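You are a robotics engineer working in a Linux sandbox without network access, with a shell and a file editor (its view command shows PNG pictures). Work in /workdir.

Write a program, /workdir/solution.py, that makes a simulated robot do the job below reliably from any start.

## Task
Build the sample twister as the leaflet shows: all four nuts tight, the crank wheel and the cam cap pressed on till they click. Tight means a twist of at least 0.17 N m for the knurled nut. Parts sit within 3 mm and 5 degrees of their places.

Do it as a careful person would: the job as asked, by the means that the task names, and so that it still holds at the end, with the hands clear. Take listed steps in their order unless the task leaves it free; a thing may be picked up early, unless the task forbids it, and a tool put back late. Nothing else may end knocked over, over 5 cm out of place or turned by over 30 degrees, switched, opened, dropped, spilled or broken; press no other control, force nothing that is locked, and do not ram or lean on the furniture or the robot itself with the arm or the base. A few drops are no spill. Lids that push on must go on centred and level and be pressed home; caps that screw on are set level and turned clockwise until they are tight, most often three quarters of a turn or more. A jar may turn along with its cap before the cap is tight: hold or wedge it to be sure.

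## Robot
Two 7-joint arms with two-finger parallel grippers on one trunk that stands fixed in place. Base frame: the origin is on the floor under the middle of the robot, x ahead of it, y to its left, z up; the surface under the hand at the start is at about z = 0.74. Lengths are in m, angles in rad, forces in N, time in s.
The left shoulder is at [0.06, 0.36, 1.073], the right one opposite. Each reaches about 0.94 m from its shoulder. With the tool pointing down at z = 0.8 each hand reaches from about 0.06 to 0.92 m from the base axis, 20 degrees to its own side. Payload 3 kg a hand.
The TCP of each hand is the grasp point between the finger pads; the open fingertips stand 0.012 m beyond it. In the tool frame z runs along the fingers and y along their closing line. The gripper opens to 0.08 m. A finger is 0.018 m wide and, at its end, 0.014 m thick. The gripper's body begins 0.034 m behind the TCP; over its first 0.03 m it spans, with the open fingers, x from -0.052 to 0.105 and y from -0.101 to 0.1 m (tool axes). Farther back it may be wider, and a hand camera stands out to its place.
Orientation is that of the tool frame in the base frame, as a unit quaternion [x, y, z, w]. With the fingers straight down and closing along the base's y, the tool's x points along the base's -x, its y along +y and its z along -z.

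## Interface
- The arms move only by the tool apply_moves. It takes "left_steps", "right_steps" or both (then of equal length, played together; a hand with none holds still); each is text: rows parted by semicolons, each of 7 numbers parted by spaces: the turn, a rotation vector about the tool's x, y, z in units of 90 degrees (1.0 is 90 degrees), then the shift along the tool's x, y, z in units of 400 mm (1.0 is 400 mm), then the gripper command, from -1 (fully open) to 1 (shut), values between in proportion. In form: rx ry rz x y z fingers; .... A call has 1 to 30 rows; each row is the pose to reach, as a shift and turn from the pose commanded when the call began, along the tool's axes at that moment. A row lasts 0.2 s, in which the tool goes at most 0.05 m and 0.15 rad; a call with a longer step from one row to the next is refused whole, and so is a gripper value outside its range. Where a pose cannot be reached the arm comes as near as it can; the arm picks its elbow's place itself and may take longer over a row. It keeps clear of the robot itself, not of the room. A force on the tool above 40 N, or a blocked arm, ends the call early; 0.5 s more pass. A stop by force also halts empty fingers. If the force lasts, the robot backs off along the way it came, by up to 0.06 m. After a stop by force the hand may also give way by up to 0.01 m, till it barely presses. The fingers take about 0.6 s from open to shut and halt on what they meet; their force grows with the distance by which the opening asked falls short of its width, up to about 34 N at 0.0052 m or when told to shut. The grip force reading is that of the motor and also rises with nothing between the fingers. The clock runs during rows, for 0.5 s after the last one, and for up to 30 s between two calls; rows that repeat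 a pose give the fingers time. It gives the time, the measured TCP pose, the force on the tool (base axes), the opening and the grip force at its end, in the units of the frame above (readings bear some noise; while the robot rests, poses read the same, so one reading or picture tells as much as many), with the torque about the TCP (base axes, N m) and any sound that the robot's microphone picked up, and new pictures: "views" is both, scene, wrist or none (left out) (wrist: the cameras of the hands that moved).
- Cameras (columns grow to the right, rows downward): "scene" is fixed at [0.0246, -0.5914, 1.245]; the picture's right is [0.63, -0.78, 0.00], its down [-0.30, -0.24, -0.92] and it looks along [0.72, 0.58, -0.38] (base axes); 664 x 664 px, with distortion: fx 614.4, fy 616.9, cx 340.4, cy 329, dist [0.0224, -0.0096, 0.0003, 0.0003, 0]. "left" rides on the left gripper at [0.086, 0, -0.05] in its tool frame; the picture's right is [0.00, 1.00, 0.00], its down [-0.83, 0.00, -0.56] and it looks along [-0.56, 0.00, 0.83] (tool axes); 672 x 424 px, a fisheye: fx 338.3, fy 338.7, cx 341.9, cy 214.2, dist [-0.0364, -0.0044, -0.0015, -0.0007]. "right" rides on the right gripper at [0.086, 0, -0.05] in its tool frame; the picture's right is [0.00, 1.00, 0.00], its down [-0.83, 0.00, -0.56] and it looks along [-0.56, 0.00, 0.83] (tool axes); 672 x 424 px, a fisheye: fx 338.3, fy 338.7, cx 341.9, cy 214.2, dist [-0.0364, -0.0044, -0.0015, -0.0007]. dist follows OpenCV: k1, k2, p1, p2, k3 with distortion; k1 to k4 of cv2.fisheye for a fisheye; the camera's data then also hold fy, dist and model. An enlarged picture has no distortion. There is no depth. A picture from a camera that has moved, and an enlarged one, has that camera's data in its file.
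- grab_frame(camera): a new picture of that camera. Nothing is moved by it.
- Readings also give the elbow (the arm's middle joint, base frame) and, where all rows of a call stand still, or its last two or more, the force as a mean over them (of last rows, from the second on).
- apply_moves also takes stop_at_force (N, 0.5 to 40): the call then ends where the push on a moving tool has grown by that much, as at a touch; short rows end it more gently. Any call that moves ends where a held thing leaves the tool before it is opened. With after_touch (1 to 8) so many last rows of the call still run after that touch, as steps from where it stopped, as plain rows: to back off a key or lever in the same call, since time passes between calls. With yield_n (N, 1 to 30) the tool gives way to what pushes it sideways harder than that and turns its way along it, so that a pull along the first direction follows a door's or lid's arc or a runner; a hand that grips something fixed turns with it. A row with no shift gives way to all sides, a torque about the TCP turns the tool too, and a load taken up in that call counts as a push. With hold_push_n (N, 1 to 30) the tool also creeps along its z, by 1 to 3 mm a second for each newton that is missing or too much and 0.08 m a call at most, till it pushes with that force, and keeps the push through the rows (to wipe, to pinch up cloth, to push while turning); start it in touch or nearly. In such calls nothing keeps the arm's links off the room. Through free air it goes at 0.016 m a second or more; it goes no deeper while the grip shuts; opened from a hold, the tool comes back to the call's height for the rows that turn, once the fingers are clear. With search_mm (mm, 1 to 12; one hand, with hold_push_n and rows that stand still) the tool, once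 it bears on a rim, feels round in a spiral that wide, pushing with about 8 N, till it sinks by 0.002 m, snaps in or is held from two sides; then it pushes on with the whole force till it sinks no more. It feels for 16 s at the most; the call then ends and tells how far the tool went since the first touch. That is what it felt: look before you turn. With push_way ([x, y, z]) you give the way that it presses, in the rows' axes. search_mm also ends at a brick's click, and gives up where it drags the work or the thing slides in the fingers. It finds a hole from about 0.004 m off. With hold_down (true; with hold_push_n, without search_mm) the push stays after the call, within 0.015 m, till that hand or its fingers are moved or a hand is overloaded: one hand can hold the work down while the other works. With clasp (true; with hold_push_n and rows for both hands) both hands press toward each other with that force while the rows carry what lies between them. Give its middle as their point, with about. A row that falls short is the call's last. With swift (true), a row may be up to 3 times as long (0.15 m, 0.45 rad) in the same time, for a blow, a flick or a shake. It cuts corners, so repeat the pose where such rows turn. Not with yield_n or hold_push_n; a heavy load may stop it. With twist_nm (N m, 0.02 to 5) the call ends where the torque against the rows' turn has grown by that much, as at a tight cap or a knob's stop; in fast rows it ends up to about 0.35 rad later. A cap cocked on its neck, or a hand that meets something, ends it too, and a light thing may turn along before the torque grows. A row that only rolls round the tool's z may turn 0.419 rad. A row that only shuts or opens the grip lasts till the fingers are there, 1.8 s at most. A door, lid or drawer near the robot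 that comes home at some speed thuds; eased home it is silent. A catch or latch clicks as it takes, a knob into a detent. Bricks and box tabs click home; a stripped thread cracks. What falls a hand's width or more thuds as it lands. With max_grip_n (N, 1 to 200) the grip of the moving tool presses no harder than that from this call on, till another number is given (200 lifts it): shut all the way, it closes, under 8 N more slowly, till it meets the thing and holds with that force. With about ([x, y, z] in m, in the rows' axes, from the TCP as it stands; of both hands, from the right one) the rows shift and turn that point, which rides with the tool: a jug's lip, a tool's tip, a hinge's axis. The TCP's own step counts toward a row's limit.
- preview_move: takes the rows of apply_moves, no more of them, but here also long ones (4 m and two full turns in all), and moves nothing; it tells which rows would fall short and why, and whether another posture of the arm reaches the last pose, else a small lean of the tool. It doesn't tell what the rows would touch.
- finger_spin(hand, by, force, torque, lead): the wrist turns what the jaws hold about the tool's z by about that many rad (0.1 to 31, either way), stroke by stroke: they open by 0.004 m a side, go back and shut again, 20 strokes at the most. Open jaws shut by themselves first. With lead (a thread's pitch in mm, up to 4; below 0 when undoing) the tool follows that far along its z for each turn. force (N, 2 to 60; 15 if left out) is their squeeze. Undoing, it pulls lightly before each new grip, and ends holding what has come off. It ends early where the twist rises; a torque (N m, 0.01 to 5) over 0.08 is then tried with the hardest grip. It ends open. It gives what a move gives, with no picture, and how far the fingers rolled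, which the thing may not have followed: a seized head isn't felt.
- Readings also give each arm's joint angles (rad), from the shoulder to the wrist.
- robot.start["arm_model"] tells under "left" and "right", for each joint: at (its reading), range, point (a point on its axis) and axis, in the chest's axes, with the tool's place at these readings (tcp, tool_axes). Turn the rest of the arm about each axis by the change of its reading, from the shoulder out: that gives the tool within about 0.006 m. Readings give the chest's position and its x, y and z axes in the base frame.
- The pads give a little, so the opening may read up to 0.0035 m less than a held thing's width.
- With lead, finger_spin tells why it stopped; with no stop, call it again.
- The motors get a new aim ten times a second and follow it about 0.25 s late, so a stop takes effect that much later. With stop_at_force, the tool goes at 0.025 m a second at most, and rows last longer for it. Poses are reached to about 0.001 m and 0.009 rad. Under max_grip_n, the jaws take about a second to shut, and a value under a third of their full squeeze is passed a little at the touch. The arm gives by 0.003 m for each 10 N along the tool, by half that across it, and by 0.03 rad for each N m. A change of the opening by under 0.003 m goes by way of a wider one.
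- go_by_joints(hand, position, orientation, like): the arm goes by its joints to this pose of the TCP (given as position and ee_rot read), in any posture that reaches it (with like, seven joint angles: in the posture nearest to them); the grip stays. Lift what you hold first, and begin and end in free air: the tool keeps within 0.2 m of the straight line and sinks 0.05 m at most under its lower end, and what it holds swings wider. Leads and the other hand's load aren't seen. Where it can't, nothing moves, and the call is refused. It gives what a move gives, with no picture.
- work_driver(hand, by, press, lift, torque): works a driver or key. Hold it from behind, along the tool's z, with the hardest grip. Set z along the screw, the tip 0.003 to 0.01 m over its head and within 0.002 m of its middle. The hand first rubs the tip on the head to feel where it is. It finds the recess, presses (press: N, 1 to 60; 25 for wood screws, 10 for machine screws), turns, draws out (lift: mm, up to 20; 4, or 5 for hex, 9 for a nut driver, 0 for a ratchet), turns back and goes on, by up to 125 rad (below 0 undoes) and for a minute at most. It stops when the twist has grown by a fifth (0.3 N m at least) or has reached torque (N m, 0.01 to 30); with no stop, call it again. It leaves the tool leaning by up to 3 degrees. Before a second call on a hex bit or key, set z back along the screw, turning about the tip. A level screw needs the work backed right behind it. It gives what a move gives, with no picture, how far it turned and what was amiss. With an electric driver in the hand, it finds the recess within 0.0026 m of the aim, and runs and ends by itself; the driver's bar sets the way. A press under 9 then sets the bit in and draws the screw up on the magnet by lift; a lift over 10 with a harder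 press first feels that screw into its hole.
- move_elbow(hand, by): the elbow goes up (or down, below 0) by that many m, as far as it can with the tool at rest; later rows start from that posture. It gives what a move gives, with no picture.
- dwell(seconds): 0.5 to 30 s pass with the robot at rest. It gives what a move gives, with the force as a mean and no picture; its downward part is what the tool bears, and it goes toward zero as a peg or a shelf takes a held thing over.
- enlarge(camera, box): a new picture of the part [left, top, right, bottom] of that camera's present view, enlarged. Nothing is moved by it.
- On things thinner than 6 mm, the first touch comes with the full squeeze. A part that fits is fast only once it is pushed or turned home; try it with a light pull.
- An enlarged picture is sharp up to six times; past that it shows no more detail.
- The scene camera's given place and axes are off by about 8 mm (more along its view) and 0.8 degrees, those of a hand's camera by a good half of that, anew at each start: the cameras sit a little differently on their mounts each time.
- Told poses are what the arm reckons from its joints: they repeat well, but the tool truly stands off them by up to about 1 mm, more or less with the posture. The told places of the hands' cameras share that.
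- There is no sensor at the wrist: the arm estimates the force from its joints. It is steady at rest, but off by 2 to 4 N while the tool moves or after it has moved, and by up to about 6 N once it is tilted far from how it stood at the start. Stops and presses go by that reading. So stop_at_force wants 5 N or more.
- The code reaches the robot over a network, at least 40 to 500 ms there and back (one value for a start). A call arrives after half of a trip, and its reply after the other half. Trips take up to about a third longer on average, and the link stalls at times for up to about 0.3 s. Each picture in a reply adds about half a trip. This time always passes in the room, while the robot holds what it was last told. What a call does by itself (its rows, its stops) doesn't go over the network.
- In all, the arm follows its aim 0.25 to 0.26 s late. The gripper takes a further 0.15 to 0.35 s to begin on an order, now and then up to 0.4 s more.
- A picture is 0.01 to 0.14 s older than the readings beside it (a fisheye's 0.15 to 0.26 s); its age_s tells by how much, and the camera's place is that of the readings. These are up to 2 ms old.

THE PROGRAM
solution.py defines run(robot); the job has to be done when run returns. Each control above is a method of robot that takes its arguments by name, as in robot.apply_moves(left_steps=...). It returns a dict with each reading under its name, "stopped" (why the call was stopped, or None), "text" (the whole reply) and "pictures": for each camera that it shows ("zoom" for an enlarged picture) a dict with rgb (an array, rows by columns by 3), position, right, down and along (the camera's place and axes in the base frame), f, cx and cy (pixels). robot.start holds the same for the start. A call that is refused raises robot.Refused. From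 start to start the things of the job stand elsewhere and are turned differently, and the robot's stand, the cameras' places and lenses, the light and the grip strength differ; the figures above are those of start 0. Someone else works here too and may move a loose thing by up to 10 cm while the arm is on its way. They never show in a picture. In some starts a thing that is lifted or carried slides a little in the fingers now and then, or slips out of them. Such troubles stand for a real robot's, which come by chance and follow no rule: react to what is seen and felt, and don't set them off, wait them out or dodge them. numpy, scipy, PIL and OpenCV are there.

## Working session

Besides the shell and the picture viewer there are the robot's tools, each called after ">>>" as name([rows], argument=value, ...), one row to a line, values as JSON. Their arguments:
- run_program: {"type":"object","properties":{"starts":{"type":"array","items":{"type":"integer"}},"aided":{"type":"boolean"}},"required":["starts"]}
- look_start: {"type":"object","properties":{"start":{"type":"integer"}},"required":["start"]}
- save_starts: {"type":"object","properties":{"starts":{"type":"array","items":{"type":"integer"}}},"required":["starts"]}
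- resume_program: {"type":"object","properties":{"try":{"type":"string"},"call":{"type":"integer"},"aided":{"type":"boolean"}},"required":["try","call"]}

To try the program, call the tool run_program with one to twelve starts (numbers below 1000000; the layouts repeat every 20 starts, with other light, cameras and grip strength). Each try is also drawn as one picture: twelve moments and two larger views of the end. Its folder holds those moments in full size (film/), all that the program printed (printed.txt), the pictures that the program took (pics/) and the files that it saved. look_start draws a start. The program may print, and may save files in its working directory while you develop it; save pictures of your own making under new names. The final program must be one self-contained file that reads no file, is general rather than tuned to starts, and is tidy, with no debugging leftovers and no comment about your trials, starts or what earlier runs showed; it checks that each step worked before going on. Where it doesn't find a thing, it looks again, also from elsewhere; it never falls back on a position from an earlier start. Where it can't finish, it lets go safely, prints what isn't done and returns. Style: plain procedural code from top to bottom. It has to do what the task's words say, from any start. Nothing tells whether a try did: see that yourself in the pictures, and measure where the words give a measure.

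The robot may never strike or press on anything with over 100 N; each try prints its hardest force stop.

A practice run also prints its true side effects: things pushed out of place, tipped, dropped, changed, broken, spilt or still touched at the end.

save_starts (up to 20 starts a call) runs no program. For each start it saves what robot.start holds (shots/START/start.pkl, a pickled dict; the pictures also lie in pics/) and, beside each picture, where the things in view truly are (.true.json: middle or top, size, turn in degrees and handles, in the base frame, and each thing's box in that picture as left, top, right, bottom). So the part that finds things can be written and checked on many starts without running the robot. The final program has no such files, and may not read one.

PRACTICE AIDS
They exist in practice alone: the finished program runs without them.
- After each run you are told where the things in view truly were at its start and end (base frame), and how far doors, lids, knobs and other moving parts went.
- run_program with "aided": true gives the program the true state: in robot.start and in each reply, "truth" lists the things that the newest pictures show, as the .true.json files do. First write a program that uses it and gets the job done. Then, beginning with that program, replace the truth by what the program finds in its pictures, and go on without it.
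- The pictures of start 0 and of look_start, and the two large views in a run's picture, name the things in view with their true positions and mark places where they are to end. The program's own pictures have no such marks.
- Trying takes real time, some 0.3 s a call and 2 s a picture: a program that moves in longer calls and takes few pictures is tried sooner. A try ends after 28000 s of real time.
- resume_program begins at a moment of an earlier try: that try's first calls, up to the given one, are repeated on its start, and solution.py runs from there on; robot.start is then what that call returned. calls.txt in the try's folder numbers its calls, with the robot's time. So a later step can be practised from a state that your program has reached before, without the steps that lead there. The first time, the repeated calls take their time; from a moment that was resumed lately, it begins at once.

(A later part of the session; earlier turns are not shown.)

View /workdir/pics/a.png

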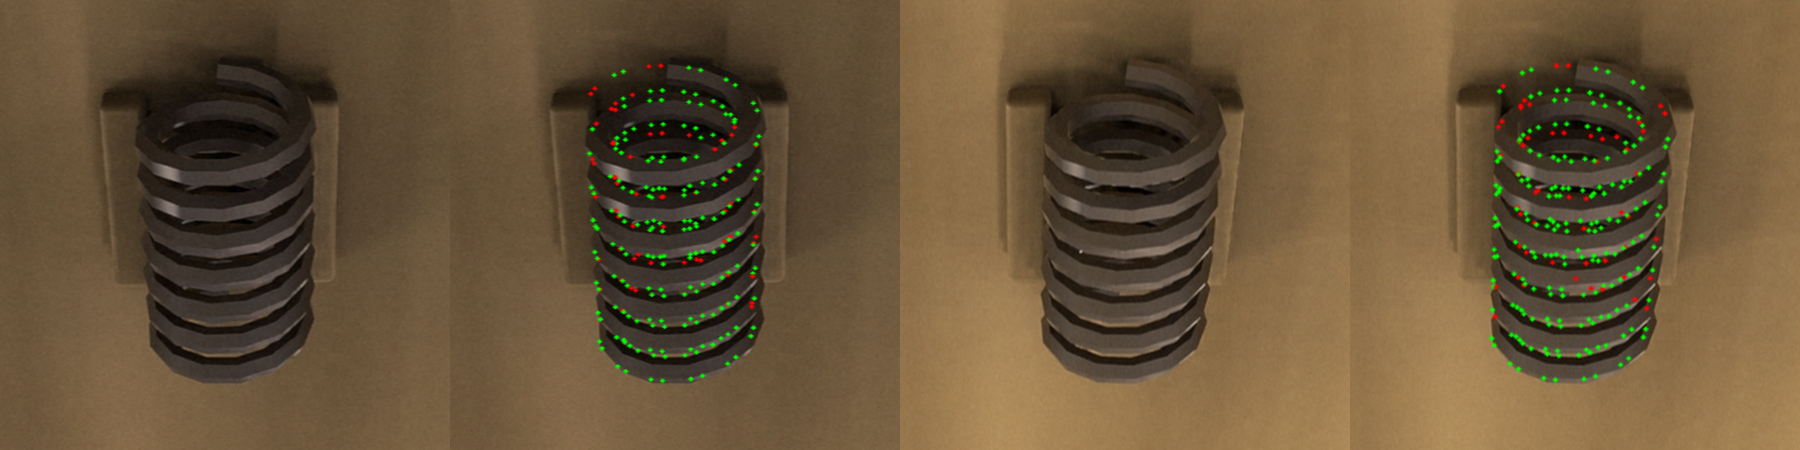

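```bash
cd /workdir && ls && ls src dev && wc -l src/* && cat src/a_*.py src/b_*.py
```

```text
__pycache__
dev
pics
runs
shots
solution.py
src
start0
dev:
build.sh
common.py
dims.json
dims.py
ev.sh
exp.py
fit2.py
fit3.py
fit4.py
geo.py
hooks.py
lab.py
lg.sh
lib0.py
off.py
sheet.py
t.py
t2.py
t3.py
t4.py
t5.py
t6.py
v.py

src:
a_base.py
b_motion.py
c_vision.py
d_find.py
e_bed.py
f_lost.py
g_grip.py
h_mount.py
i_build.py
  332 src/a_base.py
   89 src/b_motion.py
  345 src/c_vision.py
  213 src/d_find.py
  102 src/e_bed.py
  188 src/f_lost.py
  237 src/g_grip.py
  186 src/h_mount.py
   41 src/i_build.py
 1733 total
"""Builds the sample twister. Lengths are in mm, angles in degrees, poses are 4 x 4 matrices."""
import time
from functools import cache
from itertools import islice, product

import cv2
import numpy as np
from numpy.linalg import inv, norm
from scipy.linalg import block_diag
from scipy.ndimage import gaussian_filter
from scipy.spatial import KDTree
from scipy.spatial.transform import Rotation

HANDS = ("left", "right")
SIDE = {"left": 1, "right": -1}
TABLE = 740.0            # height of the bench top
BOARD = 9.0              # thickness of the boards that the parts lie on
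FINGERTIP = 12.0         # the fingertips stand this far beyond the TCP
X, Y, Z = np.eye(3)

state = {}               # the robot, its last readings and all that has been seen of the bench


class Lost(Exception):
    """A part is not where it was thought to be, in the fingers or on the bench."""


class Stuck(Exception):
    """The job cannot be taken further."""


# ---------------------------------------------------------------- geometry

def pose(place=(0, 0, 0), turn=None):
    T = np.eye(4)
    T[:3, 3] = place
    if turn is not None:
        T[:3, :3] = turn
    return T


def rot(axis, angle):
    return Rotation.from_euler(axis, angle, degrees=True).as_matrix()


def from_vector(v):
    return pose(v[:3], Rotation.from_rotvec(v[3:], degrees=True).as_matrix())


def to_vector(T):
    return np.r_[T[:3, 3], Rotation.from_matrix(T[:3, :3]).as_rotvec(degrees=True)]


def carry_points(T, points):
    return np.asarray(points, float) @ T[:3, :3].T + T[:3, 3]


def raised(T, height):
    return pose((0, 0, height)) @ T


def wrap(angle):
    return (angle + 180) % 360 - 180


def yaw_of(T):
    return np.degrees(np.arctan2(T[1, 0] - T[0, 1], T[0, 0] + T[1, 1]))


def hand_pose(place, yaw=0, lean=0):
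    """Fingers down. At yaw 0 they close along y with the camera at -x; lean points them to +x."""
    return pose(place, rot("z", yaw) @ rot("y", -lean) @ np.diag([-1.0, 1, -1]))


def hand_yaw(T):
    return np.degrees(np.arctan2(-T[0, 1], T[1, 1]))


# ---------------------------------------------------------------- shapes of the parts
# A shape is a list of (form, a, b, radius). Boxes, whose edges are rounded by the radius, and rods
# are solid and show all their edges. A slab is a box that shows only its outline, a core is a box
# without edges, a tube is a rod that shows only its flanks, and lines and rims are edges alone.

BOXES, RODS = ("box", "slab", "core"), ("rod", "tube")


def piece(form, a, b, radius=0.0):
    return [(form, np.array(a, float), np.array(b, float), radius)]


def box(x0, x1, y0, y1, z0, z1, form="box", rounding=0.5):
    return piece(form, (x0, y0, z0), (x1, y1, z1), rounding)


def post(x, y, z0, z1, radius, form="rod"):
    return piece(form, (x, y, z0), (x, y, z1), radius)


def axle(x0, x1, radius, z=0, form="rod"):
    return piece(form, (x0, 0, z), (x1, 0, z), radius)


def rim(x, y, z, radius, axis=Z):
    return piece("rim", (x, y, z), axis, radius)


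def lines(*points):
    return [p for a, b in zip(points, points[1:]) for p in piece("line", a, b)]


def bearing_half(height, notch_z, notch_way):
    """A bar with two stud holes and a half-round seat in its top (-1) or bottom (1)."""
    arc = [(13.4 * np.cos(a), notch_z + notch_way * 13.4 * np.sin(a)) for a in np.linspace(0, np.pi, 11)]
    flat_z = height - notch_z
    profile = [(42, notch_z)] + arc + [(-42, notch_z), (-42, flat_z), (42, flat_z), (42, notch_z)]
    shape = box(-10, 10, -42, 42, *sorted((flat_z, notch_z + notch_way * 13.3)), "core")
    for s in (-1, 1):
        shape += box(-10, 10, *sorted((13.3 * s, 42 * s)), 0, height, "core")
        shape += lines(*[(10 * s, y, z) for y, z in profile])
        shape += rim(0, 30 * s, height, 3.4) + rim(0, 30 * s, 0, 3.4)
        for y, z in ((42, 0), (42, height), (13.3, notch_z)):
            shape += lines((-10, y * s, z), (10, y * s, z))
    return shape


def coil(way):
    """The outer edge of the spring's last turn at one of its ends."""
    return lines(*[(way * (17.2 - 4.6 * a / np.pi / 2), -way * 9.3 * np.sin(a), -9.3 * np.cos(a))
                   for a in np.linspace(0, 2 * np.pi, 15)])


HOOK = [(-65, 0, 0), (-80, 0, 0), (-85, 4.6, 0), (-90, 1, 0), (-87.5, -5, 0)]
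STUDS = [(x, y) for x in (60, 125) for y in (30, -30)]
STUD_TOP = 96.0
DECK = 16.0              # top of the bed's plate
PIN = -18.2              # y of the pin on the slide

SHAPES = {
    "bed": box(-145.4, 145.4, -52.3, 52.3, 2.1, DECK, "slab", 4.2)
    + box(-138, -129.8, -48.5, 26.5, DECK, 27.1, rounding=1.3)
    + box(-130, -52.5, -48.5, -40.5, DECK, 27.1, rounding=1.3)
    + box(-130, -52.5, 18.1, 26.5, DECK, 27.1, rounding=1.3)
    + box(-17.4, -5.2, -14.7, 14.7, DECK, 40, rounding=1.3)
    + box(-53.5, -17.4, -14.7, -10.5, DECK, 23.7, rounding=1.3)
    + box(-53.5, -17.4, 10.5, 14.7, DECK, 23.7, rounding=1.3)
    + [p for x, y in STUDS for p in post(x, y, DECK, 95, 3, "tube") + rim(x, y, STUD_TOP, 2)],
    "block": bearing_half(44, 44, -1),
    "cover": bearing_half(22, 0, 1),
    "shaft": axle(-64.9, 62.3, 7) + axle(62.3, 75.7, 4) + rim(76.9, 0, 0, 2.8, X)
    + [p for a, b in zip(HOOK, HOOK[1:]) for p in piece("tube", a, b, 1.25)]
    + [p for s in (-1, 1) for p in axle(*sorted((24.5 * s, 40.7 * s)), 13) + rim(41.8 * s, 0, 0, 12, X)
       + axle(*sorted((19.1 * s, 20.8 * s)), 15.45) + rim(17.9 * s, 0, 0, 14.2, X)],
    "nut": post(0, 0, 5.5, 14.85, 12.35) + post(0, 0, 0, 5.5, 7)
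    + rim(0, 0, 0, 4) + rim(0, 0, 15.6, 11.5) + rim(0, 0, 15.6, 4.05) + rim(0, 0, 14.85, 3.2),
    "wheel": axle(0, 12.5, 29.05) + axle(12.5, 17.3, 7.1) + axle(12.5, 43.5, 4.9, z=-20)
    + rim(0, 0, 0, 4, X),
    "slide": box(-37.5, 37.5, -29, 29, 0, 36, rounding=1.4) + box(-30, 36.6, 11.9, 29, 35.5, 51.8)
    + box(-30.3, 30.3, -6.6, -3.3, 35.5, 38.6, rounding=0.2)
    + box(-30.4, -25.8, -1.7, 11.9, 35.5, 40.6, rounding=0.2) + box(25.8, 30.4, -1.7, 11.9, 35.5, 40.6, rounding=0.2)
    + post(0, PIN, 35.5, 39.1, 9) + post(0, PIN, 39.1, 64, 4) + rim(0, PIN, 65.3, 2.8),
    "spring": axle(-12.6, 12.6, 9.6, form="tube") + coil(-1) + coil(1),
    "jaw": box(-25, 25, -6.6, 6.6, 0, 15.8, rounding=1.3),
    "lever": post(0, 0, 0, 13.4, 15) + rim(0, 0, 13.4, 4.3) + rim(0, 0, 0, 4.3)
    + piece("tube", (0, -15, 7), (0, -26, 7), 4.5) + piece("rod", (0, -26.1, 7), (0, -66.4, 7), 7),
    "cap": post(0, 0, 0, 13.5, 8.95) + post(0, 0, 13.5, 15.5, 6.8, "tube") + rim(0, 0, 15.6, 7) + rim(0, 0, 0, 4.5),
}

# The colour of each part, points inside it that show that colour, and the turn about its own z
# after which it looks the same (0 for any turn).
LOOKS = {
    "bed": ("blue", [(x, y, 14) for x in (-100, -30, 20, 90, 135) for y in (-25, 0, 38)], 360),
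    "block": ("grey", [(x, y, 43) for x in (-5, 5) for y in (-38, -20, 20, 38)], 180),
    "cover": ("grey", [(x, y, 21) for x in (-5, 5) for y in (-38, -15, 15, 38)], 180),
    "shaft": ("grey", [(x, 0, 2) for x in (-56, -33, -8, 0, 8, 33, 54)]
              + [(x, y, 0) for x in (66, 70, 74) for y in (-2.2, 2.2)], 360),
    "nut": ("brass", [(6, 0, 11), (-6, 0, 11), (0, 6, 11), (0, -6, 11)], 0),
    "wheel": ("red", [(6, y, z) for y in (-16, 0, 16) for z in (0, 16)], 360),
    "slide": ("blue", [(x, y, 25) for x in (-30, -18, 18, 30) for y in (-24, -16)], 360),
    "spring": ("dark", [(x, y, 0) for x in (-10, 0, 10) for y in (-4, 4)], 180),
    "jaw": ("brass", [(x, 0, 9) for x in (-20, -10, 0, 10, 20)], 180),
    "lever": ("grey", [(9, 0, 12), (-9, 0, 12), (0, 9, 12), (0, -33, 8), (0, -46, 8), (0, -59, 8)], 360),
    "cap": ("dark", [(4, 0, 9), (-4, 0, 9), (0, 4, 9), (0, -4, 9)], 0),
}
ROUND = {"shaft": 0, "wheel": 0, "spring": 0, "nut": 2, "cap": 2}      # round about this one of their axes
AXIS_HEIGHT = {"shaft": 15.5, "wheel": 29.1, "spring": 9.6}    # these have their origin on their axis

# Log(red / green) and log(blue / green) of the materials, in a picture that is balanced for white.
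TINTS = {"green": (-0.15, -0.135), "wood": (0.15, -0.32), "brass": (0.24, -0.8), "red": (0.65, -0.1),
         "blue": (-0.22, 0.18), "grey": (0.03, -0.05)}


def finger_shape(opening):
    shape = []
    for s in (-1, 1):
        for half, thickness, z0, z1 in ((9, 15, -6, FINGERTIP), (10, 21, -14, -5), (11, 28, -40, -13)):
            shape += box(-half, half, *sorted((s * opening / 2, s * (opening / 2 + thickness))), z0, z1, "core")
    return shape


def hand_shape(opening):
    """What the camera sees of its own hand, in the tool frame."""
    return finger_shape(opening) + box(-22, 22, -102, 102, -65, -34, "core")


def gripper_shape(opening):
    """The hand, the box on its back, the camera and the wrist, in the tool frame."""
    return (hand_shape(opening) + box(-32, 32, -104, 104, -110, -64, "core")
            + box(-52, -21, -17, 17, -110, -40, "core") + box(66, 106, -19, 19, -110, -33, "core")
            + box(-60, 60, -60, 60, -260, -110, "core"))


def solids(shape):
    return [solid for solid in shape if solid[0] in BOXES + RODS]


def corners(shape, grow=0.0):
    """The corners of the boxes of a shape and points round the ends of its rods."""
    points = []
    for form, a, b, radius in solids(shape):
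        if form in BOXES:
            points.append(np.stack(np.meshgrid(*np.c_[a - grow, b + grow]), -1).reshape(8, 3))
        else:
            axis = (b - a) / norm(b - a)
            points += [end + (radius + grow) * circle(axis, 16) for end in (a - grow * axis, b + grow * axis)]
    return np.vstack(points)


def circle(axis, count):
    """Unit vectors evenly spread round an axis."""
    u = np.cross(axis, Z if abs(axis[2]) < 0.9 else X)
    u /= norm(u)
    angle = np.linspace(0, 2 * np.pi, count, endpoint=False)[:, None]
    return np.cos(angle) * u + np.sin(angle) * np.cross(axis, u)


@cache
def middle_of(kind):
    points = corners(SHAPES[kind])
    return (points.min(0) + points.max(0)) / 2


@cache
def radius_of(kind):
    """The radius of the ball round a part's middle that holds all of it."""
    return norm(corners(SHAPES[kind]) - middle_of(kind), axis=1).max()


@cache
def twins(kind):
    """The turns of a part that make no difference to the twister."""
    turns = [pose(turn=rot("z", yaw)) for yaw in range(0, 360, LOOKS[kind][2] or 15)]
    if kind in AXIS_HEIGHT:
        turns = [turn @ pose(turn=rot("x", roll)) for turn in turns for roll in range(0, 360, 15)]
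    if kind in ("jaw", "lever"):
        flip = pose(middle_of(kind), rot("y", 180)) @ pose(-middle_of(kind))
        turns += [turn @ flip for turn in turns]
    return turns


def outline(shape, eye, spacing):
    """Points on the edges of a shape as seen from eye, and the edges' directions there."""
    points, ways = [], []

    def add_line(a, b):
        length = norm(b - a)
        count = max(1, int(length / spacing))
        share = 0.5 + ((np.arange(count) + 0.5) / count - 0.5) * max(0.5, 1 - 1.5 / length)
        points.append(a + share[:, None] * (b - a))
        ways.append(np.tile((b - a) / length, (count, 1)))

    def add_circle(centre, axis, radius):
        spokes = circle(axis, max(12, int(6.3 * radius / spacing)))
        points.append(centre + radius * spokes)
        ways.append(np.cross(axis, spokes))

    for form, a, b, radius in shape:
        if form == "line":
            add_line(a, b)
        elif form == "rim":
            add_circle(a, b, radius)
        elif form in ("box", "slab"):
            for i, j, k in ((0, 1, 2), (1, 2, 0), (2, 0, 1)):
                for signs in ((-1, -1), (-1, 1), (1, -1), (1, 1)):
                    inner = ((a + b) / 2)[[j, k]] + signs * ((b - a)[[j, k]] / 2 - radius)
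                    facing = signs * (eye[[j, k]] - inner)
                    if facing.max() > 0 and (form == "box" or facing.min() < 0):
                        out = abs(facing[::-1]) if facing.min() < 0 else np.ones(2)
                        start, end = a.copy(), b.copy()
                        start[[j, k]] = end[[j, k]] = inner + radius * (signs * out) / norm(out)
                        add_line(start, end)
        elif form in RODS:
            axis = (b - a) / norm(b - a)
            out = eye - a - axis * ((eye - a) @ axis)
            if norm(out) > radius:
                cos = radius / norm(out)
                out = out / norm(out)
                for s in (-1, 1):
                    flank = radius * (cos * out + s * np.sqrt(1 - cos ** 2) * np.cross(axis, out))
                    add_line(a + flank, b + flank)
            if form == "rod":
                add_circle(a, axis, radius)
                add_circle(b, axis, radius)
    return np.vstack(points), np.vstack(ways)


def hidden(shape, points, eye, skin=0.25):
    """Which points the solids of a shape hide from eye; skin shrinks the solids."""
    rays = eye - points
    lengths = norm(rays, axis=1)
    rays = rays / lengths[:, None] + 1e-9
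    covered = np.zeros(len(points), bool)
    for form, a, b, radius in shape:
        if form in BOXES:
            shrink = skin + 0.3 * radius * (form != "core")
            t0, t1 = (a + shrink - points) / rays, (b - shrink - points) / rays
            enter, leave = np.minimum(t0, t1).max(1), np.maximum(t0, t1).min(1)
        elif form in RODS:
            height = norm(b - a)
            axis = (b - a) / height
            along, speed = (points - a) @ axis, rays @ axis
            p, w = points - a - along[:, None] * axis, rays - speed[:, None] * axis
            ww, pw = (w * w).sum(1) + 1e-12, (p * w).sum(1)
            root = np.sqrt(np.maximum(pw ** 2 - ww * ((p * p).sum(1) - (radius - skin) ** 2), 0))
            t0, t1 = (skin - along) / speed, (height - skin - along) / speed
            enter = np.maximum((-pw - root) / ww, np.minimum(t0, t1))
            leave = np.minimum((-pw + root) / ww, np.maximum(t0, t1))
        else:
            continue
        covered |= (leave > np.maximum(enter, 0)) & (enter < lengths)
    return covered


# ---------------------------------------------------------------- moving the arms

def command(control, **arguments):
    """Calls one of the robot's controls and keeps the readings that it returns."""
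    reply = getattr(state["robot"], control)(**arguments)
    state["readings"].update(reply)
    state["heard"] += reply.get("heard") or ""
    return reply


def tool(hand):
    readings = state["readings"]
    return pose(np.array(readings[hand + "_position"]) * 1000,
                Rotation.from_quat(readings[hand + "_ee_rot"]).as_matrix())


def opening(hand):
    return state["readings"][hand + "_grip_width"] * 1000


def force(hand):
    return np.array(state["readings"][hand + "_force"])


def path_rows(start, goals, step, turn):
    rows = []
    for goal in goals:
        change = to_vector(inv(start) @ goal)
        count = int(np.ceil(max(norm(change[:3]) / step, norm(change[3:]) / turn) - 1e-6))
        rows += [start @ from_vector(change * (i + 1) / count) for i in range(count)]
        start = goal
    return rows or [start]


def rows_text(hand, start, rows):
    fingers = 1 - state["fingers"][hand] / 40
    changes = [to_vector(inv(start) @ row) for row in rows]
    return "; ".join(" ".join(f"{v:.6f}" for v in (*c[3:] / 90, *c[:3] / 400, fingers)) for c in changes)


def move(hand, *goals, step=45.0, turn=8.0, rest=0, **options):
    """Leads the TCP through the goals, step mm and turn degrees a row. Tells why it stopped early."""
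    start = tool(hand)
    rows = path_rows(start, goals, step, turn)
    rows += rows[-1:] * rest
    for first in range(0, len(rows), 30):
        batch = rows[first:first + 30]
        reply = command("apply_moves", **{hand + "_steps": rows_text(hand, start, batch)}, **options)
        if opening(hand) < state["gripped"][hand] - 5 or "left the tool" in (reply["stopped"] or ""):
            if state["gripped"][hand]:
                raise Lost
        if reply["stopped"]:
            return reply["stopped"]
        start = batch[-1]
    return None


def ease_off(hand, aim):
    """Takes the strain off an arm that has been held back from its aim."""
    move(hand, tool(hand) @ inv(aim) @ tool(hand))


def set_fingers(hand, width, **options):
    """Opens the fingers to a width, or shuts them with 0, and returns the width that they reach."""
    state["fingers"][hand], state["gripped"][hand] = min(width, 80), 0
    move(hand, tool(hand), **options)
    return opening(hand)


def can_follow(hand, goals):
    """Whether the arm would reach all of the goals, one after the other."""
    try:
        reply = state["robot"].preview_move(**{hand + "_steps": rows_text(hand, tool(hand), goals)})
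    except state["robot"].Refused:
        return False
    return "every row is in reach" in reply["text"]


def shoulder(hand):
    return np.array([60, 360 * SIDE[hand], 1073])


def within_reach(hand, T):
    to_wrist = carry_points(T, (0, 0, -210)) - shoulder(hand)
    along = to_wrist @ T[:3, 2]
    across = norm(to_wrist - along * T[:3, 2])
    return np.hypot(along, across - 88) < 709
```

```bash
cd /workdir && cat src/c_*.py src/d_*.py
```

```text
# ---------------------------------------------------------------- pictures

CAMERA = pose((86, 0, -50), np.c_[Y, (-0.8275, 0, -0.5615), (-0.5615, 0, 0.8275)])   # in the tool frame


def project(lens, points):
    """Pixels of points that are given in the camera's frame."""
    if lens.get("model") == "fisheye":
        off_axis = np.hypot(points[..., 0], points[..., 1]) + 1e-9
        angle = np.arctan2(off_axis, points[..., 2])
        scale = angle * np.polyval([*lens["dist"][::-1], 1], angle ** 2) / off_axis
    else:
        scale = 1 / np.maximum(points[..., 2], 1e-3)
    return np.stack([lens["cx"] + lens["f"] * scale * points[..., 0],
                     lens["cy"] + lens.get("fy", lens["f"]) * scale * points[..., 1]], -1)


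def take_picture(hand, centre=None, radius=None):
    """The whole view of a hand's camera, or an enlargement of the ball round centre."""
    if centre is None:
        picture = state["robot"].grab_frame(camera=hand)["pictures"][hand]
    else:
        lens = state["lens"][hand]
        point = carry_points(inv(tool(hand) @ CAMERA @ state["mount"][hand]), centre)
        size = np.array(lens["rgb"].shape[1::-1])
        half = np.clip(lens["f"] * radius / norm(point), 56, size[1] / 2)
        middle = np.clip(project(lens, point), half, size - half)
        corners = [int(v) for v in (*(middle - half), *(middle + half))]
        picture = state["robot"].enlarge(camera=hand, box=corners)["pictures"]["zoom"]
    axes = Rotation.from_matrix(np.c_[picture["right"], picture["down"], picture["along"]]).as_matrix()
    return dict(picture, hand=hand, told=pose(np.array(picture["position"]) * 1000, axes),
                tool=tool(hand), opening=opening(hand), shift=np.zeros(3), cache={})


def camera_pose(picture):
    return pose(picture["shift"]) @ picture["told"] @ state["mount"][picture["hand"]]


def pixels_of(picture, points):
    return project(picture, carry_points(inv(camera_pose(picture)), points))


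def sample(image, pixels):
    """Image values at pixels of shape (rows, columns, 2); zero outside of the image."""
    return cv2.remap(image, pixels.astype(np.float32), None, cv2.INTER_LINEAR)


def tints(picture):
    logs = np.log(cv2.GaussianBlur(picture["rgb"].astype(np.float32), (0, 0), 1.2) + 6)
    return np.dstack([logs[..., 0] - logs[..., 1], logs[..., 2] - logs[..., 1], logs[..., 1]])


def shadow(picture, shape, T, grow):
    """The pixels that the solids of a shape cover."""
    covered = np.zeros(picture["rgb"].shape[:2], np.uint8)
    for solid in solids(shape):
        pixels = np.clip(pixels_of(picture, carry_points(T, corners([solid], grow))), -2e4, 2e4)
        cv2.fillConvexPoly(covered, cv2.convexHull(pixels.astype(np.int32)), 1)
    return covered > 0


def colour_mask(picture, colour, others=()):
    """Where a picture shows a colour, apart from the hand and from things that are known."""
    if "colours" not in picture["cache"]:
        red, blue, light = cv2.split(tints(picture) - state["white"][picture["hand"]])
        nearest = np.argmin([np.hypot(red - r, blue - b) for r, b in TINTS.values()], 0)
        masks = {name: nearest == i for i, name in enumerate(TINTS)}
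        masks["dark"] = (masks["grey"] | (light < -0.9)) & (light < -0.25)
        free = ~shadow(picture, hand_shape(picture["opening"]), picture["tool"], 1)
        free[[0, -1]] = free[:, [0, -1]] = False
        picture["cache"]["colours"] = {name: mask & free for name, mask in masks.items()}
    mask = picture["cache"]["colours"][colour].astype(np.float32)
    for other in others:
        body_is_background = LOOKS[other["kind"]][0] == "blue" and colour != "blue"
        mask[shadow(picture, SHAPES[other["kind"]][body_is_background:], other["pose"], 1.2)] = 0
    return mask


def disc(radius):
    return cv2.getStructuringElement(cv2.MORPH_ELLIPSE, (2 * max(1, round(radius)) + 1,) * 2)


def coil_gap(kind, scale):
    """Half the width, in pixels, of the gaps that are filled to make the spring look solid."""
    return round(2.2 * scale) if kind == "spring" else 0


def gradients(picture, blur, gap):
    """Slopes of the three colours along x and y, scaled so that 100 just stands out of the grain."""
    if (blur, gap) not in picture["cache"]:
        if gap:
            balanced = (tints(picture) - state["white"][picture["hand"]])[..., :2]
            unlike = np.maximum(norm(balanced - TINTS["grey"], axis=2), 0.05).astype(np.float32)
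            image = np.dstack([100 * cv2.morphologyEx(unlike, cv2.MORPH_OPEN, disc(gap))] * 3)
        else:
            image = np.sqrt(picture["rgb"].astype(np.float32) + 4) * 16
        image = cv2.GaussianBlur(image, (0, 0), blur)
        gx, gy = (cv2.Sobel(image, cv2.CV_32F, *order) * blur / 8 for order in ((1, 0), (0, 1)))
        grain = max(1.2, 2.5 * np.median(np.sqrt((gx ** 2 + gy ** 2).sum(2))))
        picture["cache"][blur, gap] = [np.clip(100 * g / grain, -3e4, 3e4).astype(np.int16) for g in (gx, gy)]
    return picture["cache"][blur, gap]


# ---------------------------------------------------------------- fitting shapes to edges
# A thing is a dict with its kind, its pose, and its slack: how far a fit may shift and turn it
# along the axes of the base frame or, while it is held, of the tool.

ON_BENCH = np.array([6, 6, 0.2, 0.1, 0.1, 6])
FREE = np.array([4, 4, 4, 4, 4, 4.0])


def new_thing(kind, T, slack=ON_BENCH):
    return {"kind": kind, "pose": T, "slack": slack}


def visible_edges(thing, picture, others, spacing):
    """Edge points of a thing that the picture can show, with the edges' directions."""
    eye = camera_pose(picture)[:3, 3]
    own_eye = carry_points(inv(thing["pose"]), eye)
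    points, ways = outline(SHAPES[thing["kind"]], own_eye, spacing)
    pixels = pixels_of(picture, carry_points(thing["pose"], points))
    inside = ((pixels > 6) & (pixels < np.array(picture["rgb"].shape[1::-1]) - 7)).all(1)
    points, ways = points[inside], ways[inside]
    shown = ~hidden(SHAPES[thing["kind"]], points, own_eye)
    screens = [(SHAPES[o["kind"]], o["pose"], -0.3) for o in others if o is not thing]
    for shape, T, skin in screens + [(hand_shape(picture["opening"]), picture["tool"], -1.0)]:
        shown &= ~hidden(shape, carry_points(inv(T) @ thing["pose"], points), carry_points(inv(T), eye), skin)
    return points[shown], ways[shown]


def match_edges(thing, picture, others, reach):
    """Looks across each edge point, reach mm to either side, for the three clearest edges."""
    to_camera = inv(camera_pose(picture)) @ thing["pose"]
    points, ways = visible_edges(thing, picture, others, 1.5 if reach < 2 else 2.5)
    if len(points) < 5:
        return None
    seen = carry_points(to_camera, points)
    normals = np.cross(seen, ways @ to_camera[:3, :3].T)
    normals /= norm(normals, axis=1)[:, None] + 1e-9
    pixels = project(picture, seen)
    per_mm = (project(picture, seen + 0.1 * normals) - pixels) / 0.1
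    scale = np.median(norm(per_mm, axis=1))
    reach = max(reach, 2.5 / scale)
    offsets = np.linspace(-reach, reach, 2 * int(np.clip(reach * scale, 5, 20)) + 1)
    across = (per_mm / (norm(per_mm, axis=1)[:, None] + 1e-9))[:, None, :]
    spots = pixels[:, None] + offsets[:, None] * per_mm[:, None]
    gap = coil_gap(thing["kind"], scale)
    blur = max(1.2 if reach * scale < 16 else 2.5, 0.3 * gap)
    gx, gy = (sample(g, spots) / 100 for g in gradients(picture, blur, gap))
    slope = norm(gx * across[..., :1] + gy * across[..., 1:], axis=2)
    slant = norm(gy * across[..., :1] - gx * across[..., 1:], axis=2)
    before, here, after = slope[:, :-2], slope[:, 1:-1], slope[:, 2:]
    clear = (here >= after) & (here > before) & (here > 1) & (here > 1.7 * slant[:, 1:-1])
    between = 0.5 * (before - after) / np.minimum(before - 2 * here + after, -1e-6)
    found = offsets[1:-1] + np.clip(between, -0.5, 0.5) * (offsets[1] - offsets[0])
    strength = np.where(clear, np.sqrt(here), 0)
    best = np.argsort(-strength * np.exp(-(found / reach) ** 2), 1)[:, :3]
    own_normals = normals @ to_camera[:3, :3]
    return {"found": np.take_along_axis(found, best, 1), "strength": np.take_along_axis(strength, best, 1),
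            "reach": reach, "scale": scale, "thing": thing, "picture": picture,
            "by_thing": np.c_[own_normals, np.radians(np.cross(points, own_normals))],
            "by_mount": -np.c_[normals, np.radians(np.cross(seen, normals))],
            "by_shift": -normals @ camera_pose(picture)[:3, :3].T}


def edge_support(matches):
    """The share of a thing's edges that lie where they should, in the least supported direction."""
    if not matches:
        return 0.0
    hits = np.concatenate([((abs(m["found"]) < max(0.55, 1.2 / m["scale"])) & (m["strength"] > 0)).any(1)
                           for m in matches])
    if "held" in matches[0]["thing"]:
        return float(hits.sum() / (len(hits) + 2))
    weights = np.vstack([m["by_thing"][:, :2] for m in matches]) ** 2
    return float(min((hits @ weights / (weights.sum(0) + 2)).min(), hits.mean()))


def fit(things, pictures, others=(), reaches=(4, 2.5, 1.2, 0.7), wobble=0.0, calibrate=False):
    """Moves the things till their edges meet those in the pictures, and notes each one's support.

    Each picture may have been taken wobble mm from its told place. With calibrate the camera's
    seat on the hand is fitted too."""
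    hand = pictures[0]["hand"]
    everything = list(things) + list(others)
    guesses = [inv(thing["pose"]) for thing in things]
    slack = np.concatenate([t["slack"] for t in things]
                           + [[wobble] * 3 * len(pictures), np.array([6, 6, 10, 0.6, 0.6, 0.6]) * calibrate])
    axes = block_diag(*[t.get("held", t["pose"])[:3, :3] for t in things for _ in range(2)],
                      np.eye(3 * len(pictures) + 6))
    stiffness = axes.T @ np.diag(1 / (slack + 1e-4) ** 2) @ axes
    for reach in reaches:
        rows, matches = [], []
        for i, thing in enumerate(things):
            for j, picture in enumerate(pictures):
                match = match_edges(thing, picture, everything, reach)
                if match:
                    row = np.zeros((len(match["found"]), len(slack)))
                    row[:, 6 * i:6 * i + 6] = match["by_thing"]
                    row[:, 6 * len(things) + 3 * j:][:, :3] = match["by_shift"]
                    row[:, -6:] = match["by_mount"]
                    rows.append(row)
                    matches.append(match)
        if not matches:
            break
        J = np.vstack(rows)
        found, strength = (np.vstack([m[key] for m in matches]) for key in ("found", "strength"))
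        spread = np.concatenate([np.full((len(m["found"]), 1), m["reach"]) for m in matches])
        moved = np.concatenate([to_vector(g @ t["pose"]) for g, t in zip(guesses, things)]
                               + [p["shift"] for p in pictures] + [to_vector(state["mount"][hand])])
        moved[-6:] *= calibrate
        change = np.zeros(len(slack))
        for share in (1, 0.7, 0.5, 0.4, 0.3, 0.3, 0.25, 0.25):
            near = 1 / (1 + ((found - (J @ change)[:, None]) / (share * spread)) ** 2) ** 2
            weights = 4 * near * near * strength / ((near * strength).sum(1, keepdims=True) + 1e-9)
            change = np.linalg.solve((J.T * weights.sum(1)) @ J + stiffness,
                                     J.T @ (weights * found).sum(1) - stiffness @ moved)
        for i, thing in enumerate(things):
            thing["pose"] = thing["pose"] @ from_vector(change[6 * i:6 * i + 6])
        for j, picture in enumerate(pictures):
            picture["shift"] = picture["shift"] + change[6 * len(things) + 3 * j:][:3]
        if calibrate:
            state["mount"][hand] = state["mount"][hand] @ from_vector(change[-6:])
    for thing in things:
        matches = [match_edges(thing, picture, everything, 1.2) for picture in pictures]
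        thing["support"] = edge_support([m for m in matches if m])


def colour_support(thing, picture, others=()):
    """The share of a thing's probe points that show its colour and that no other thing covers."""
    colour, probes, _ = LOOKS[thing["kind"]]
    probes, eye = carry_points(thing["pose"], probes), camera_pose(picture)[:3, 3]
    shown = sample(colour_mask(picture, colour), pixels_of(picture, probes)[None])[0]
    for other in others:
        to_other = inv(other["pose"])
        shown *= ~hidden(SHAPES[other["kind"]], carry_points(to_other, probes), carry_points(to_other, eye), -1)
    return float(shown.mean())


# ---------------------------------------------------------------- finding parts in a picture

def edge_maps(picture, kind, scale, reach=1.2):
    """For eight directions: how clear an edge across it is within reach mm of each pixel, up to 255."""
    name = "edges", kind == "spring", reach
    if name not in picture["cache"]:
        gap = coil_gap(kind, scale)
        gx, gy = (g / np.float32(100) for g in gradients(picture, max(1.2, 0.3 * gap), gap))
        total = np.sqrt((gx ** 2 + gy ** 2).sum(2)) + 1e-6
        maps = []
        for angle in np.arange(8) * np.pi / 8:
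            slope = norm(gx * np.float32(np.cos(angle)) + gy * np.float32(np.sin(angle)), axis=2)
            clear = (85 * np.clip(slope - 0.7, 0, 3) * (slope / total) ** 8).astype(np.uint8)
            maps.append(cv2.GaussianBlur(cv2.dilate(clear, disc(reach * scale)), (0, 0), 0.45 * reach * scale))
        picture["cache"][name] = np.array(maps)
    return picture["cache"][name]


def edge_direction(run):
    return np.round(np.arctan2(run[..., 0], -run[..., 1]) / (np.pi / 8)).astype(int) % 8


def cells_of(picture, pixels):
    """The rows and columns of a picture that are nearest to the pixels."""
    cells = np.clip(np.round(pixels), 0, np.array(picture["rgb"].shape[1::-1]) - 1).astype(int)
    return cells[..., 1], cells[..., 0]


def edge_scores(kind, T, shifts, picture):
    """How well the edges of a part at pose T fit the picture after each of the shifts."""
    to_camera = inv(camera_pose(picture))
    centre = pose(shifts.mean(0)) @ T
    eye = carry_points(inv(centre), camera_pose(picture)[:3, 3])
    points, ways = outline(SHAPES[kind], eye, 10 if kind == "bed" else 4)
    shown = ~hidden(SHAPES[kind], points, eye)
    points, ways = points[shown], ways[shown]
    seen = carry_points(to_camera @ centre, points)
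    run = project(picture, carry_points(to_camera @ centre, points + ways)) - project(picture, seen)
    maps = edge_maps(picture, kind, picture["f"] / norm(eye))
    pixels = project(picture, seen + ((shifts - shifts.mean(0)) @ to_camera[:3, :3].T)[:, None])
    return maps[(edge_direction(run), *cells_of(picture, pixels))].mean(1) / 255


def upright(kind):
    return pose((0, 0, AXIS_HEIGHT.get(kind, 0)))


def guess_poses(kind, picture, centre, radius, count):
    """The likeliest poses of a part that stands upright on the bench."""
    colour, probes, period = LOOKS[kind]
    lie = upright(kind)
    mask = colour_mask(picture, colour)
    steps = np.arange(-radius, radius + 1, 2.5)
    grid = np.stack(np.meshgrid(centre[0] + steps, centre[1] + steps), -1).reshape(-1, 2)
    grid = np.c_[grid, bench_height(grid)]
    probes = carry_points(lie, probes)
    span = norm(probes[:, :2], axis=1).max()
    guesses = []
    for yaw in np.arange(0, max(period, 1), min(12, 190 / span)):
        turned = pose(turn=rot("z", yaw))
        spots, misses = grid, np.zeros(len(grid))
        for probe in carry_points(turned, probes):
            misses += 1 - mask[cells_of(picture, pixels_of(picture, spots + probe))]
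            keep = misses <= 0.3 * len(probes)
            spots, misses = spots[keep], misses[keep]
        tiles = (spots[:, :2] // 70) @ (1, 1000)
        for tile in np.unique(tiles):
            shifts = spots[tiles == tile]
            scores = edge_scores(kind, turned @ lie, shifts, picture) - 0.3 * misses[tiles == tile] / len(probes)
            for _ in range(3):
                best = scores.argmax()
                guesses.append((scores[best], pose(shifts[best]) @ turned @ lie))
                scores[norm(shifts - shifts[best], axis=1) < 12] = -1
    chosen = []
    for score, T in sorted(guesses, key=lambda guess: -guess[0]):
        if score > 0.15 and len(chosen) < count and not any(same_place(kind, T, c, 10, 25) for c in chosen):
            chosen.append(T)
    return chosen


def pose_error(kind, T, goal):
    """How far and by what angle a part is off a goal, apart from turns that do not change it."""
    change = inv(goal) @ T
    if kind in ROUND:
        cos = change[ROUND[kind], ROUND[kind]]
        cos = abs(cos) if kind == "spring" else cos
    else:
        change = max((change @ twin for twin in twins(kind)), key=np.trace)
        cos = np.trace(change) / 2 - 1
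    return norm(change[:3, 3]), np.degrees(np.arccos(np.clip(cos, -1, 1)))


def same_place(kind, T, goal, distance, angle):
    off, turned = pose_error(kind, T, goal)
    return off < distance and turned < angle


def bench_height(points):
    """Height of the table or board under each point."""
    points = np.atleast_2d(points)[:, :2]
    heights = np.full(len(points), TABLE)
    for board in state["boards"]:
        local = carry_points(inv(board["pose"]), np.c_[points, np.zeros(len(points))])
        heights[(abs(local[:, :2]) < board["half"]).all(1)] = TABLE + BOARD
    return heights


# ---------------------------------------------------------------- looking over the bench

CLEAR = TABLE + 140      # with the TCP this high, an empty hand clears all that is on the bench


def wrist_turn(hand, T):
    """A pose's yaw, counted from the middle of the range that the wrist can turn through."""
    return wrap(hand_yaw(T) + 65 * SIDE[hand])


def route(hand, here, goal, clear=CLEAR):
    """The way up, across above everything on the bench, and down to goal."""
    if norm(goal[:2, 3] - here[:2, 3]) < 15 and norm(to_vector(inv(here) @ goal)[3:]) < 8:
        return [goal]
    turn = wrist_turn(hand, goal) - wrist_turn(hand, here)
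    up, over = (raised(T, max(0, clear - T[2, 3])) for T in (here, goal))
    return [up, hand_pose((up + over)[:3, 3] / 2, hand_yaw(here) + turn / 2), over, goal]


def travel(hand, goal, rest=0, clear=CLEAR):
    return move(hand, *route(hand, tool(hand), goal, clear), rest=rest)


def rest_pose(hand):
    return hand_pose((560, 330 * SIDE[hand], TABLE + 320))


def take_turn(hand):
    """Sends the other hand out of the way."""
    other = HANDS[hand == "left"]
    if norm(tool(other)[:3, 3] - rest_pose(other)[:3, 3]) > 20:
        travel(other, rest_pose(other))


def view_pose(centre, distance, yaw=0, lean=0):
    """The tool pose from which the camera has centre in the middle of its view."""
    turn = hand_pose((0, 0, 0), yaw, lean)
    return pose(centre - carry_points(turn @ CAMERA, (0, 0, distance))) @ turn


def look_from(hand, T, centre=None, radius=None):
    take_turn(hand)
    travel(hand, T, rest=3)
    return take_picture(hand, centre, radius)


def bench_map(picture, image, height):
    """An image laid flat on a level plane, 2 mm a cell, and the places of its cells."""
    cells = np.stack(np.meshgrid(np.arange(500, 960, 2.0), np.arange(-560, 600, 2.0), [height]), -1)[:, :, 0]
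    return sample(image, pixels_of(picture, cells)), cells


def balance_white(picture):
    """The green bench top is the largest and least red thing in view, so it sets the colour cast."""
    flat, _ = bench_map(picture, tints(picture), TABLE)
    flat = flat[flat[..., 2] > 3.5]
    green = np.median(flat[flat[:, 0] < np.percentile(flat[:, 0], 45)], 0)
    state["white"][picture["hand"]] = green - np.float32((*TINTS["green"], 0))


def find_boards(overviews):
    """Each hand's overview shows the wooden board on its side."""
    state["boards"] = []
    for hand, picture in overviews.items():
        wood, cells = bench_map(picture, colour_mask(picture, "wood"), TABLE + BOARD)
        wood = (wood > 0.5) & (cells[..., 1] * SIDE[hand] > 0)
        wood = cv2.morphologyEx(wood.astype(np.uint8), cv2.MORPH_OPEN, np.ones((3, 3), np.uint8))
        count, labels, stats, _ = cv2.connectedComponentsWithStats(wood)
        if count > 1:
            largest = 1 + stats[1:, cv2.CC_STAT_AREA].argmax()
            middle, size, yaw = cv2.minAreaRect(cells[labels == largest][:, :2].astype(np.float32))
            state["boards"].append({"hand": hand, "pose": pose((*middle, TABLE + BOARD), rot("z", yaw)),
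                                    "half": np.array(size) / 2 + 1})


def survey_bench():
    overviews = {hand: look_from(hand, hand_pose((600, 220 * SIDE[hand], TABLE + 330))) for hand in HANDS}
    for picture in overviews.values():
        balance_white(picture)
    find_boards(overviews)


def start_up(robot):
    state.clear()
    state.update(robot=robot, readings=dict(robot.start), heard="", things=[], boards=[], white={},
                 mount={hand: np.eye(4) for hand in HANDS}, fingers={hand: 80.0 for hand in HANDS},
                 gripped={hand: 0 for hand in HANDS},
                 lens={hand: robot.start["pictures"][hand] for hand in HANDS})


# ---------------------------------------------------------------- finding and following the parts

PARTS = {"right": ["block", "block", "shaft", "cover", "cover", "nut", "nut", "nut", "nut", "wheel"],
         "left": ["slide", "lever", "jaw", "cap", "spring"]}
ENOUGH = {"shaft": 0.3, "spring": 0.22}      # edge support that counts as seen, where it is not 0.45


def seen_well(thing):
    return thing["support"] > ENOUGH.get(thing["kind"], 0.45)


def detect(kind, picture, centre, radius, others, slack=ON_BENCH):
    """Upright parts of a kind that the picture shows round centre, the best seen first."""
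    found = []
    for T in guess_poses(kind, picture, centre, radius, 8):
        thing = new_thing(kind, T, slack)
        fit([thing], [picture], others)
        colour = colour_support(thing, picture, others)
        if seen_well(thing) and colour > 0.55:
            found.append((thing["support"] + 0.5 * colour, thing))
    chosen = []
    for _, thing in sorted(found, key=lambda entry: -entry[0]):
        if not any(overlap(thing, other) for other in chosen + list(others)):
            chosen.append(thing)
    return chosen


def inner_points(thing):
    """Points well inside of the solids of a thing, in the base frame."""
    return carry_points(thing["pose"], [a + share * (b - a) for _, a, b, _ in solids(SHAPES[thing["kind"]])
                                        for share in (0.25, 0.5, 0.75)])


def inside(shape, points, margin=0.0):
    """Which points lie in the solids of a shape, grown by margin."""
    within = np.zeros(len(points), bool)
    for form, a, b, radius in shape:
        if form in BOXES:
            within |= ((points > a - margin) & (points < b + margin)).all(1)
        elif form in RODS:
            height = norm(b - a)
            along = (points - a) @ (b - a) / height
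            within |= (abs(along - height / 2) < height / 2 + margin) & (
                norm(points - a - along[:, None] * (b - a) / height, axis=1) < radius + margin)
    return within


def overlap(one, other):
    return any(inside(SHAPES[a["kind"]], carry_points(inv(a["pose"]), inner_points(b))).mean() > 0.2
               for a, b in ((one, other), (other, one)))


def others_than(*things):
    return [other for other in state["things"] if not any(other is thing for thing in things)]


def survey_board(board):
    """Finds the parts on a board, and from five views of them the camera's seat on the hand."""
    hand, centre = board["hand"], board["pose"][:3, 3] + 10 * Z
    views = [(290, 0, -10), (270, 60 * SIDE[hand], 0), (270, -60 * SIDE[hand], 0)]
    pictures = [look_from(hand, view_pose(centre, *view), centre, 180) for view in views]
    parts = []
    for kind in dict.fromkeys(PARTS[hand]):
        if kind not in AXIS_HEIGHT:
            found = detect(kind, pictures[0], centre, 160, parts, ON_BENCH + (0, 0, 8, 0, 0, 0))
            parts += found[:PARTS[hand].count(kind)]
    for part in parts:
        eye, place = camera_pose(pictures[0])[:3, 3], part["pose"][:3, 3]
        place = eye + (place - eye) * (TABLE + BOARD - eye[2]) / (place[2] - eye[2])
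        place[2] = bench_height(place)[0]
        part.update(pose=pose(place, rot("z", yaw_of(part["pose"]))), slack=ON_BENCH * (3, 3, 1, 1, 1, 1))
    if len(parts) < 3:
        return False
    fit(parts, pictures, reaches=(12, 10, 8, 6, 4, 2.5, 1.2, 0.7), wobble=0.3, calibrate=True)
    parts = [dict(part, slack=ON_BENCH) for part in parts if seen_well(part)]
    if len(parts) < 3:
        state["mount"][hand] = np.eye(4)
        return False
    middle = np.mean([part["pose"][:3, 3] for part in parts], 0) * (0, 1, 1) + (min(centre[0], 740), 0, 10)
    near = [look_from(hand, view_pose(middle, 175, yaw), middle, 110) for yaw in (-90 * SIDE[hand], 0)]
    fit(parts, pictures + near, wobble=0.3, calibrate=True)
    for picture in pictures:
        for kind in dict.fromkeys(PARTS[hand]):
            missing = PARTS[hand].count(kind) - sum(part["kind"] == kind for part in parts)
            if missing:
                parts += detect(kind, picture, centre, 170, parts)[:missing]
    state["things"] += parts
    return True


def follow(thing, picture, others, radius, riders=()):
    """Fits a thing to a picture that should show it. False if it is not within radius of its place."""
    trial = dict(thing)
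    fit([trial], [picture], [*others, *riders])
    if trial["support"] < 0.6 or norm(trial["pose"][:3, 3] - thing["pose"][:3, 3]) > 3:
        found = detect(thing["kind"], picture, thing["pose"][:3, 3], radius, others)
        trial = max([trial] + found[:1], key=lambda t: t["support"])
    if seen_well(trial):
        thing.update(pose=trial["pose"], support=trial["support"])
    return seen_well(trial)


@cache
def own_surface(kind):
    return np.vstack([outline(SHAPES[kind], 1e4 * way, 3)[0] for way in (Z, (X + Y) / 2)])


def surface_points(thing):
    return np.vstack([carry_points(thing["pose"], own_surface(thing["kind"])), inner_points(thing)])


def collides(T, width, things, margin=1.0):
    """Whether the hand at pose T, with its fingers open to width, would touch a thing or the bench."""
    shape = gripper_shape(width)
    tips = carry_points(T, corners(shape))
    if (tips[:, 2] < bench_height(tips) + margin).any():
        return True
    near = [thing for thing in things if norm(thing["pose"][:2, 3] - T[:2, 3]) < 320]
    return any(inside(shape, carry_points(inv(T), surface_points(thing)), margin).any()
               or inside(SHAPES[thing["kind"]], carry_points(inv(thing["pose"]), tips), margin).any()
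               for thing in near)
```

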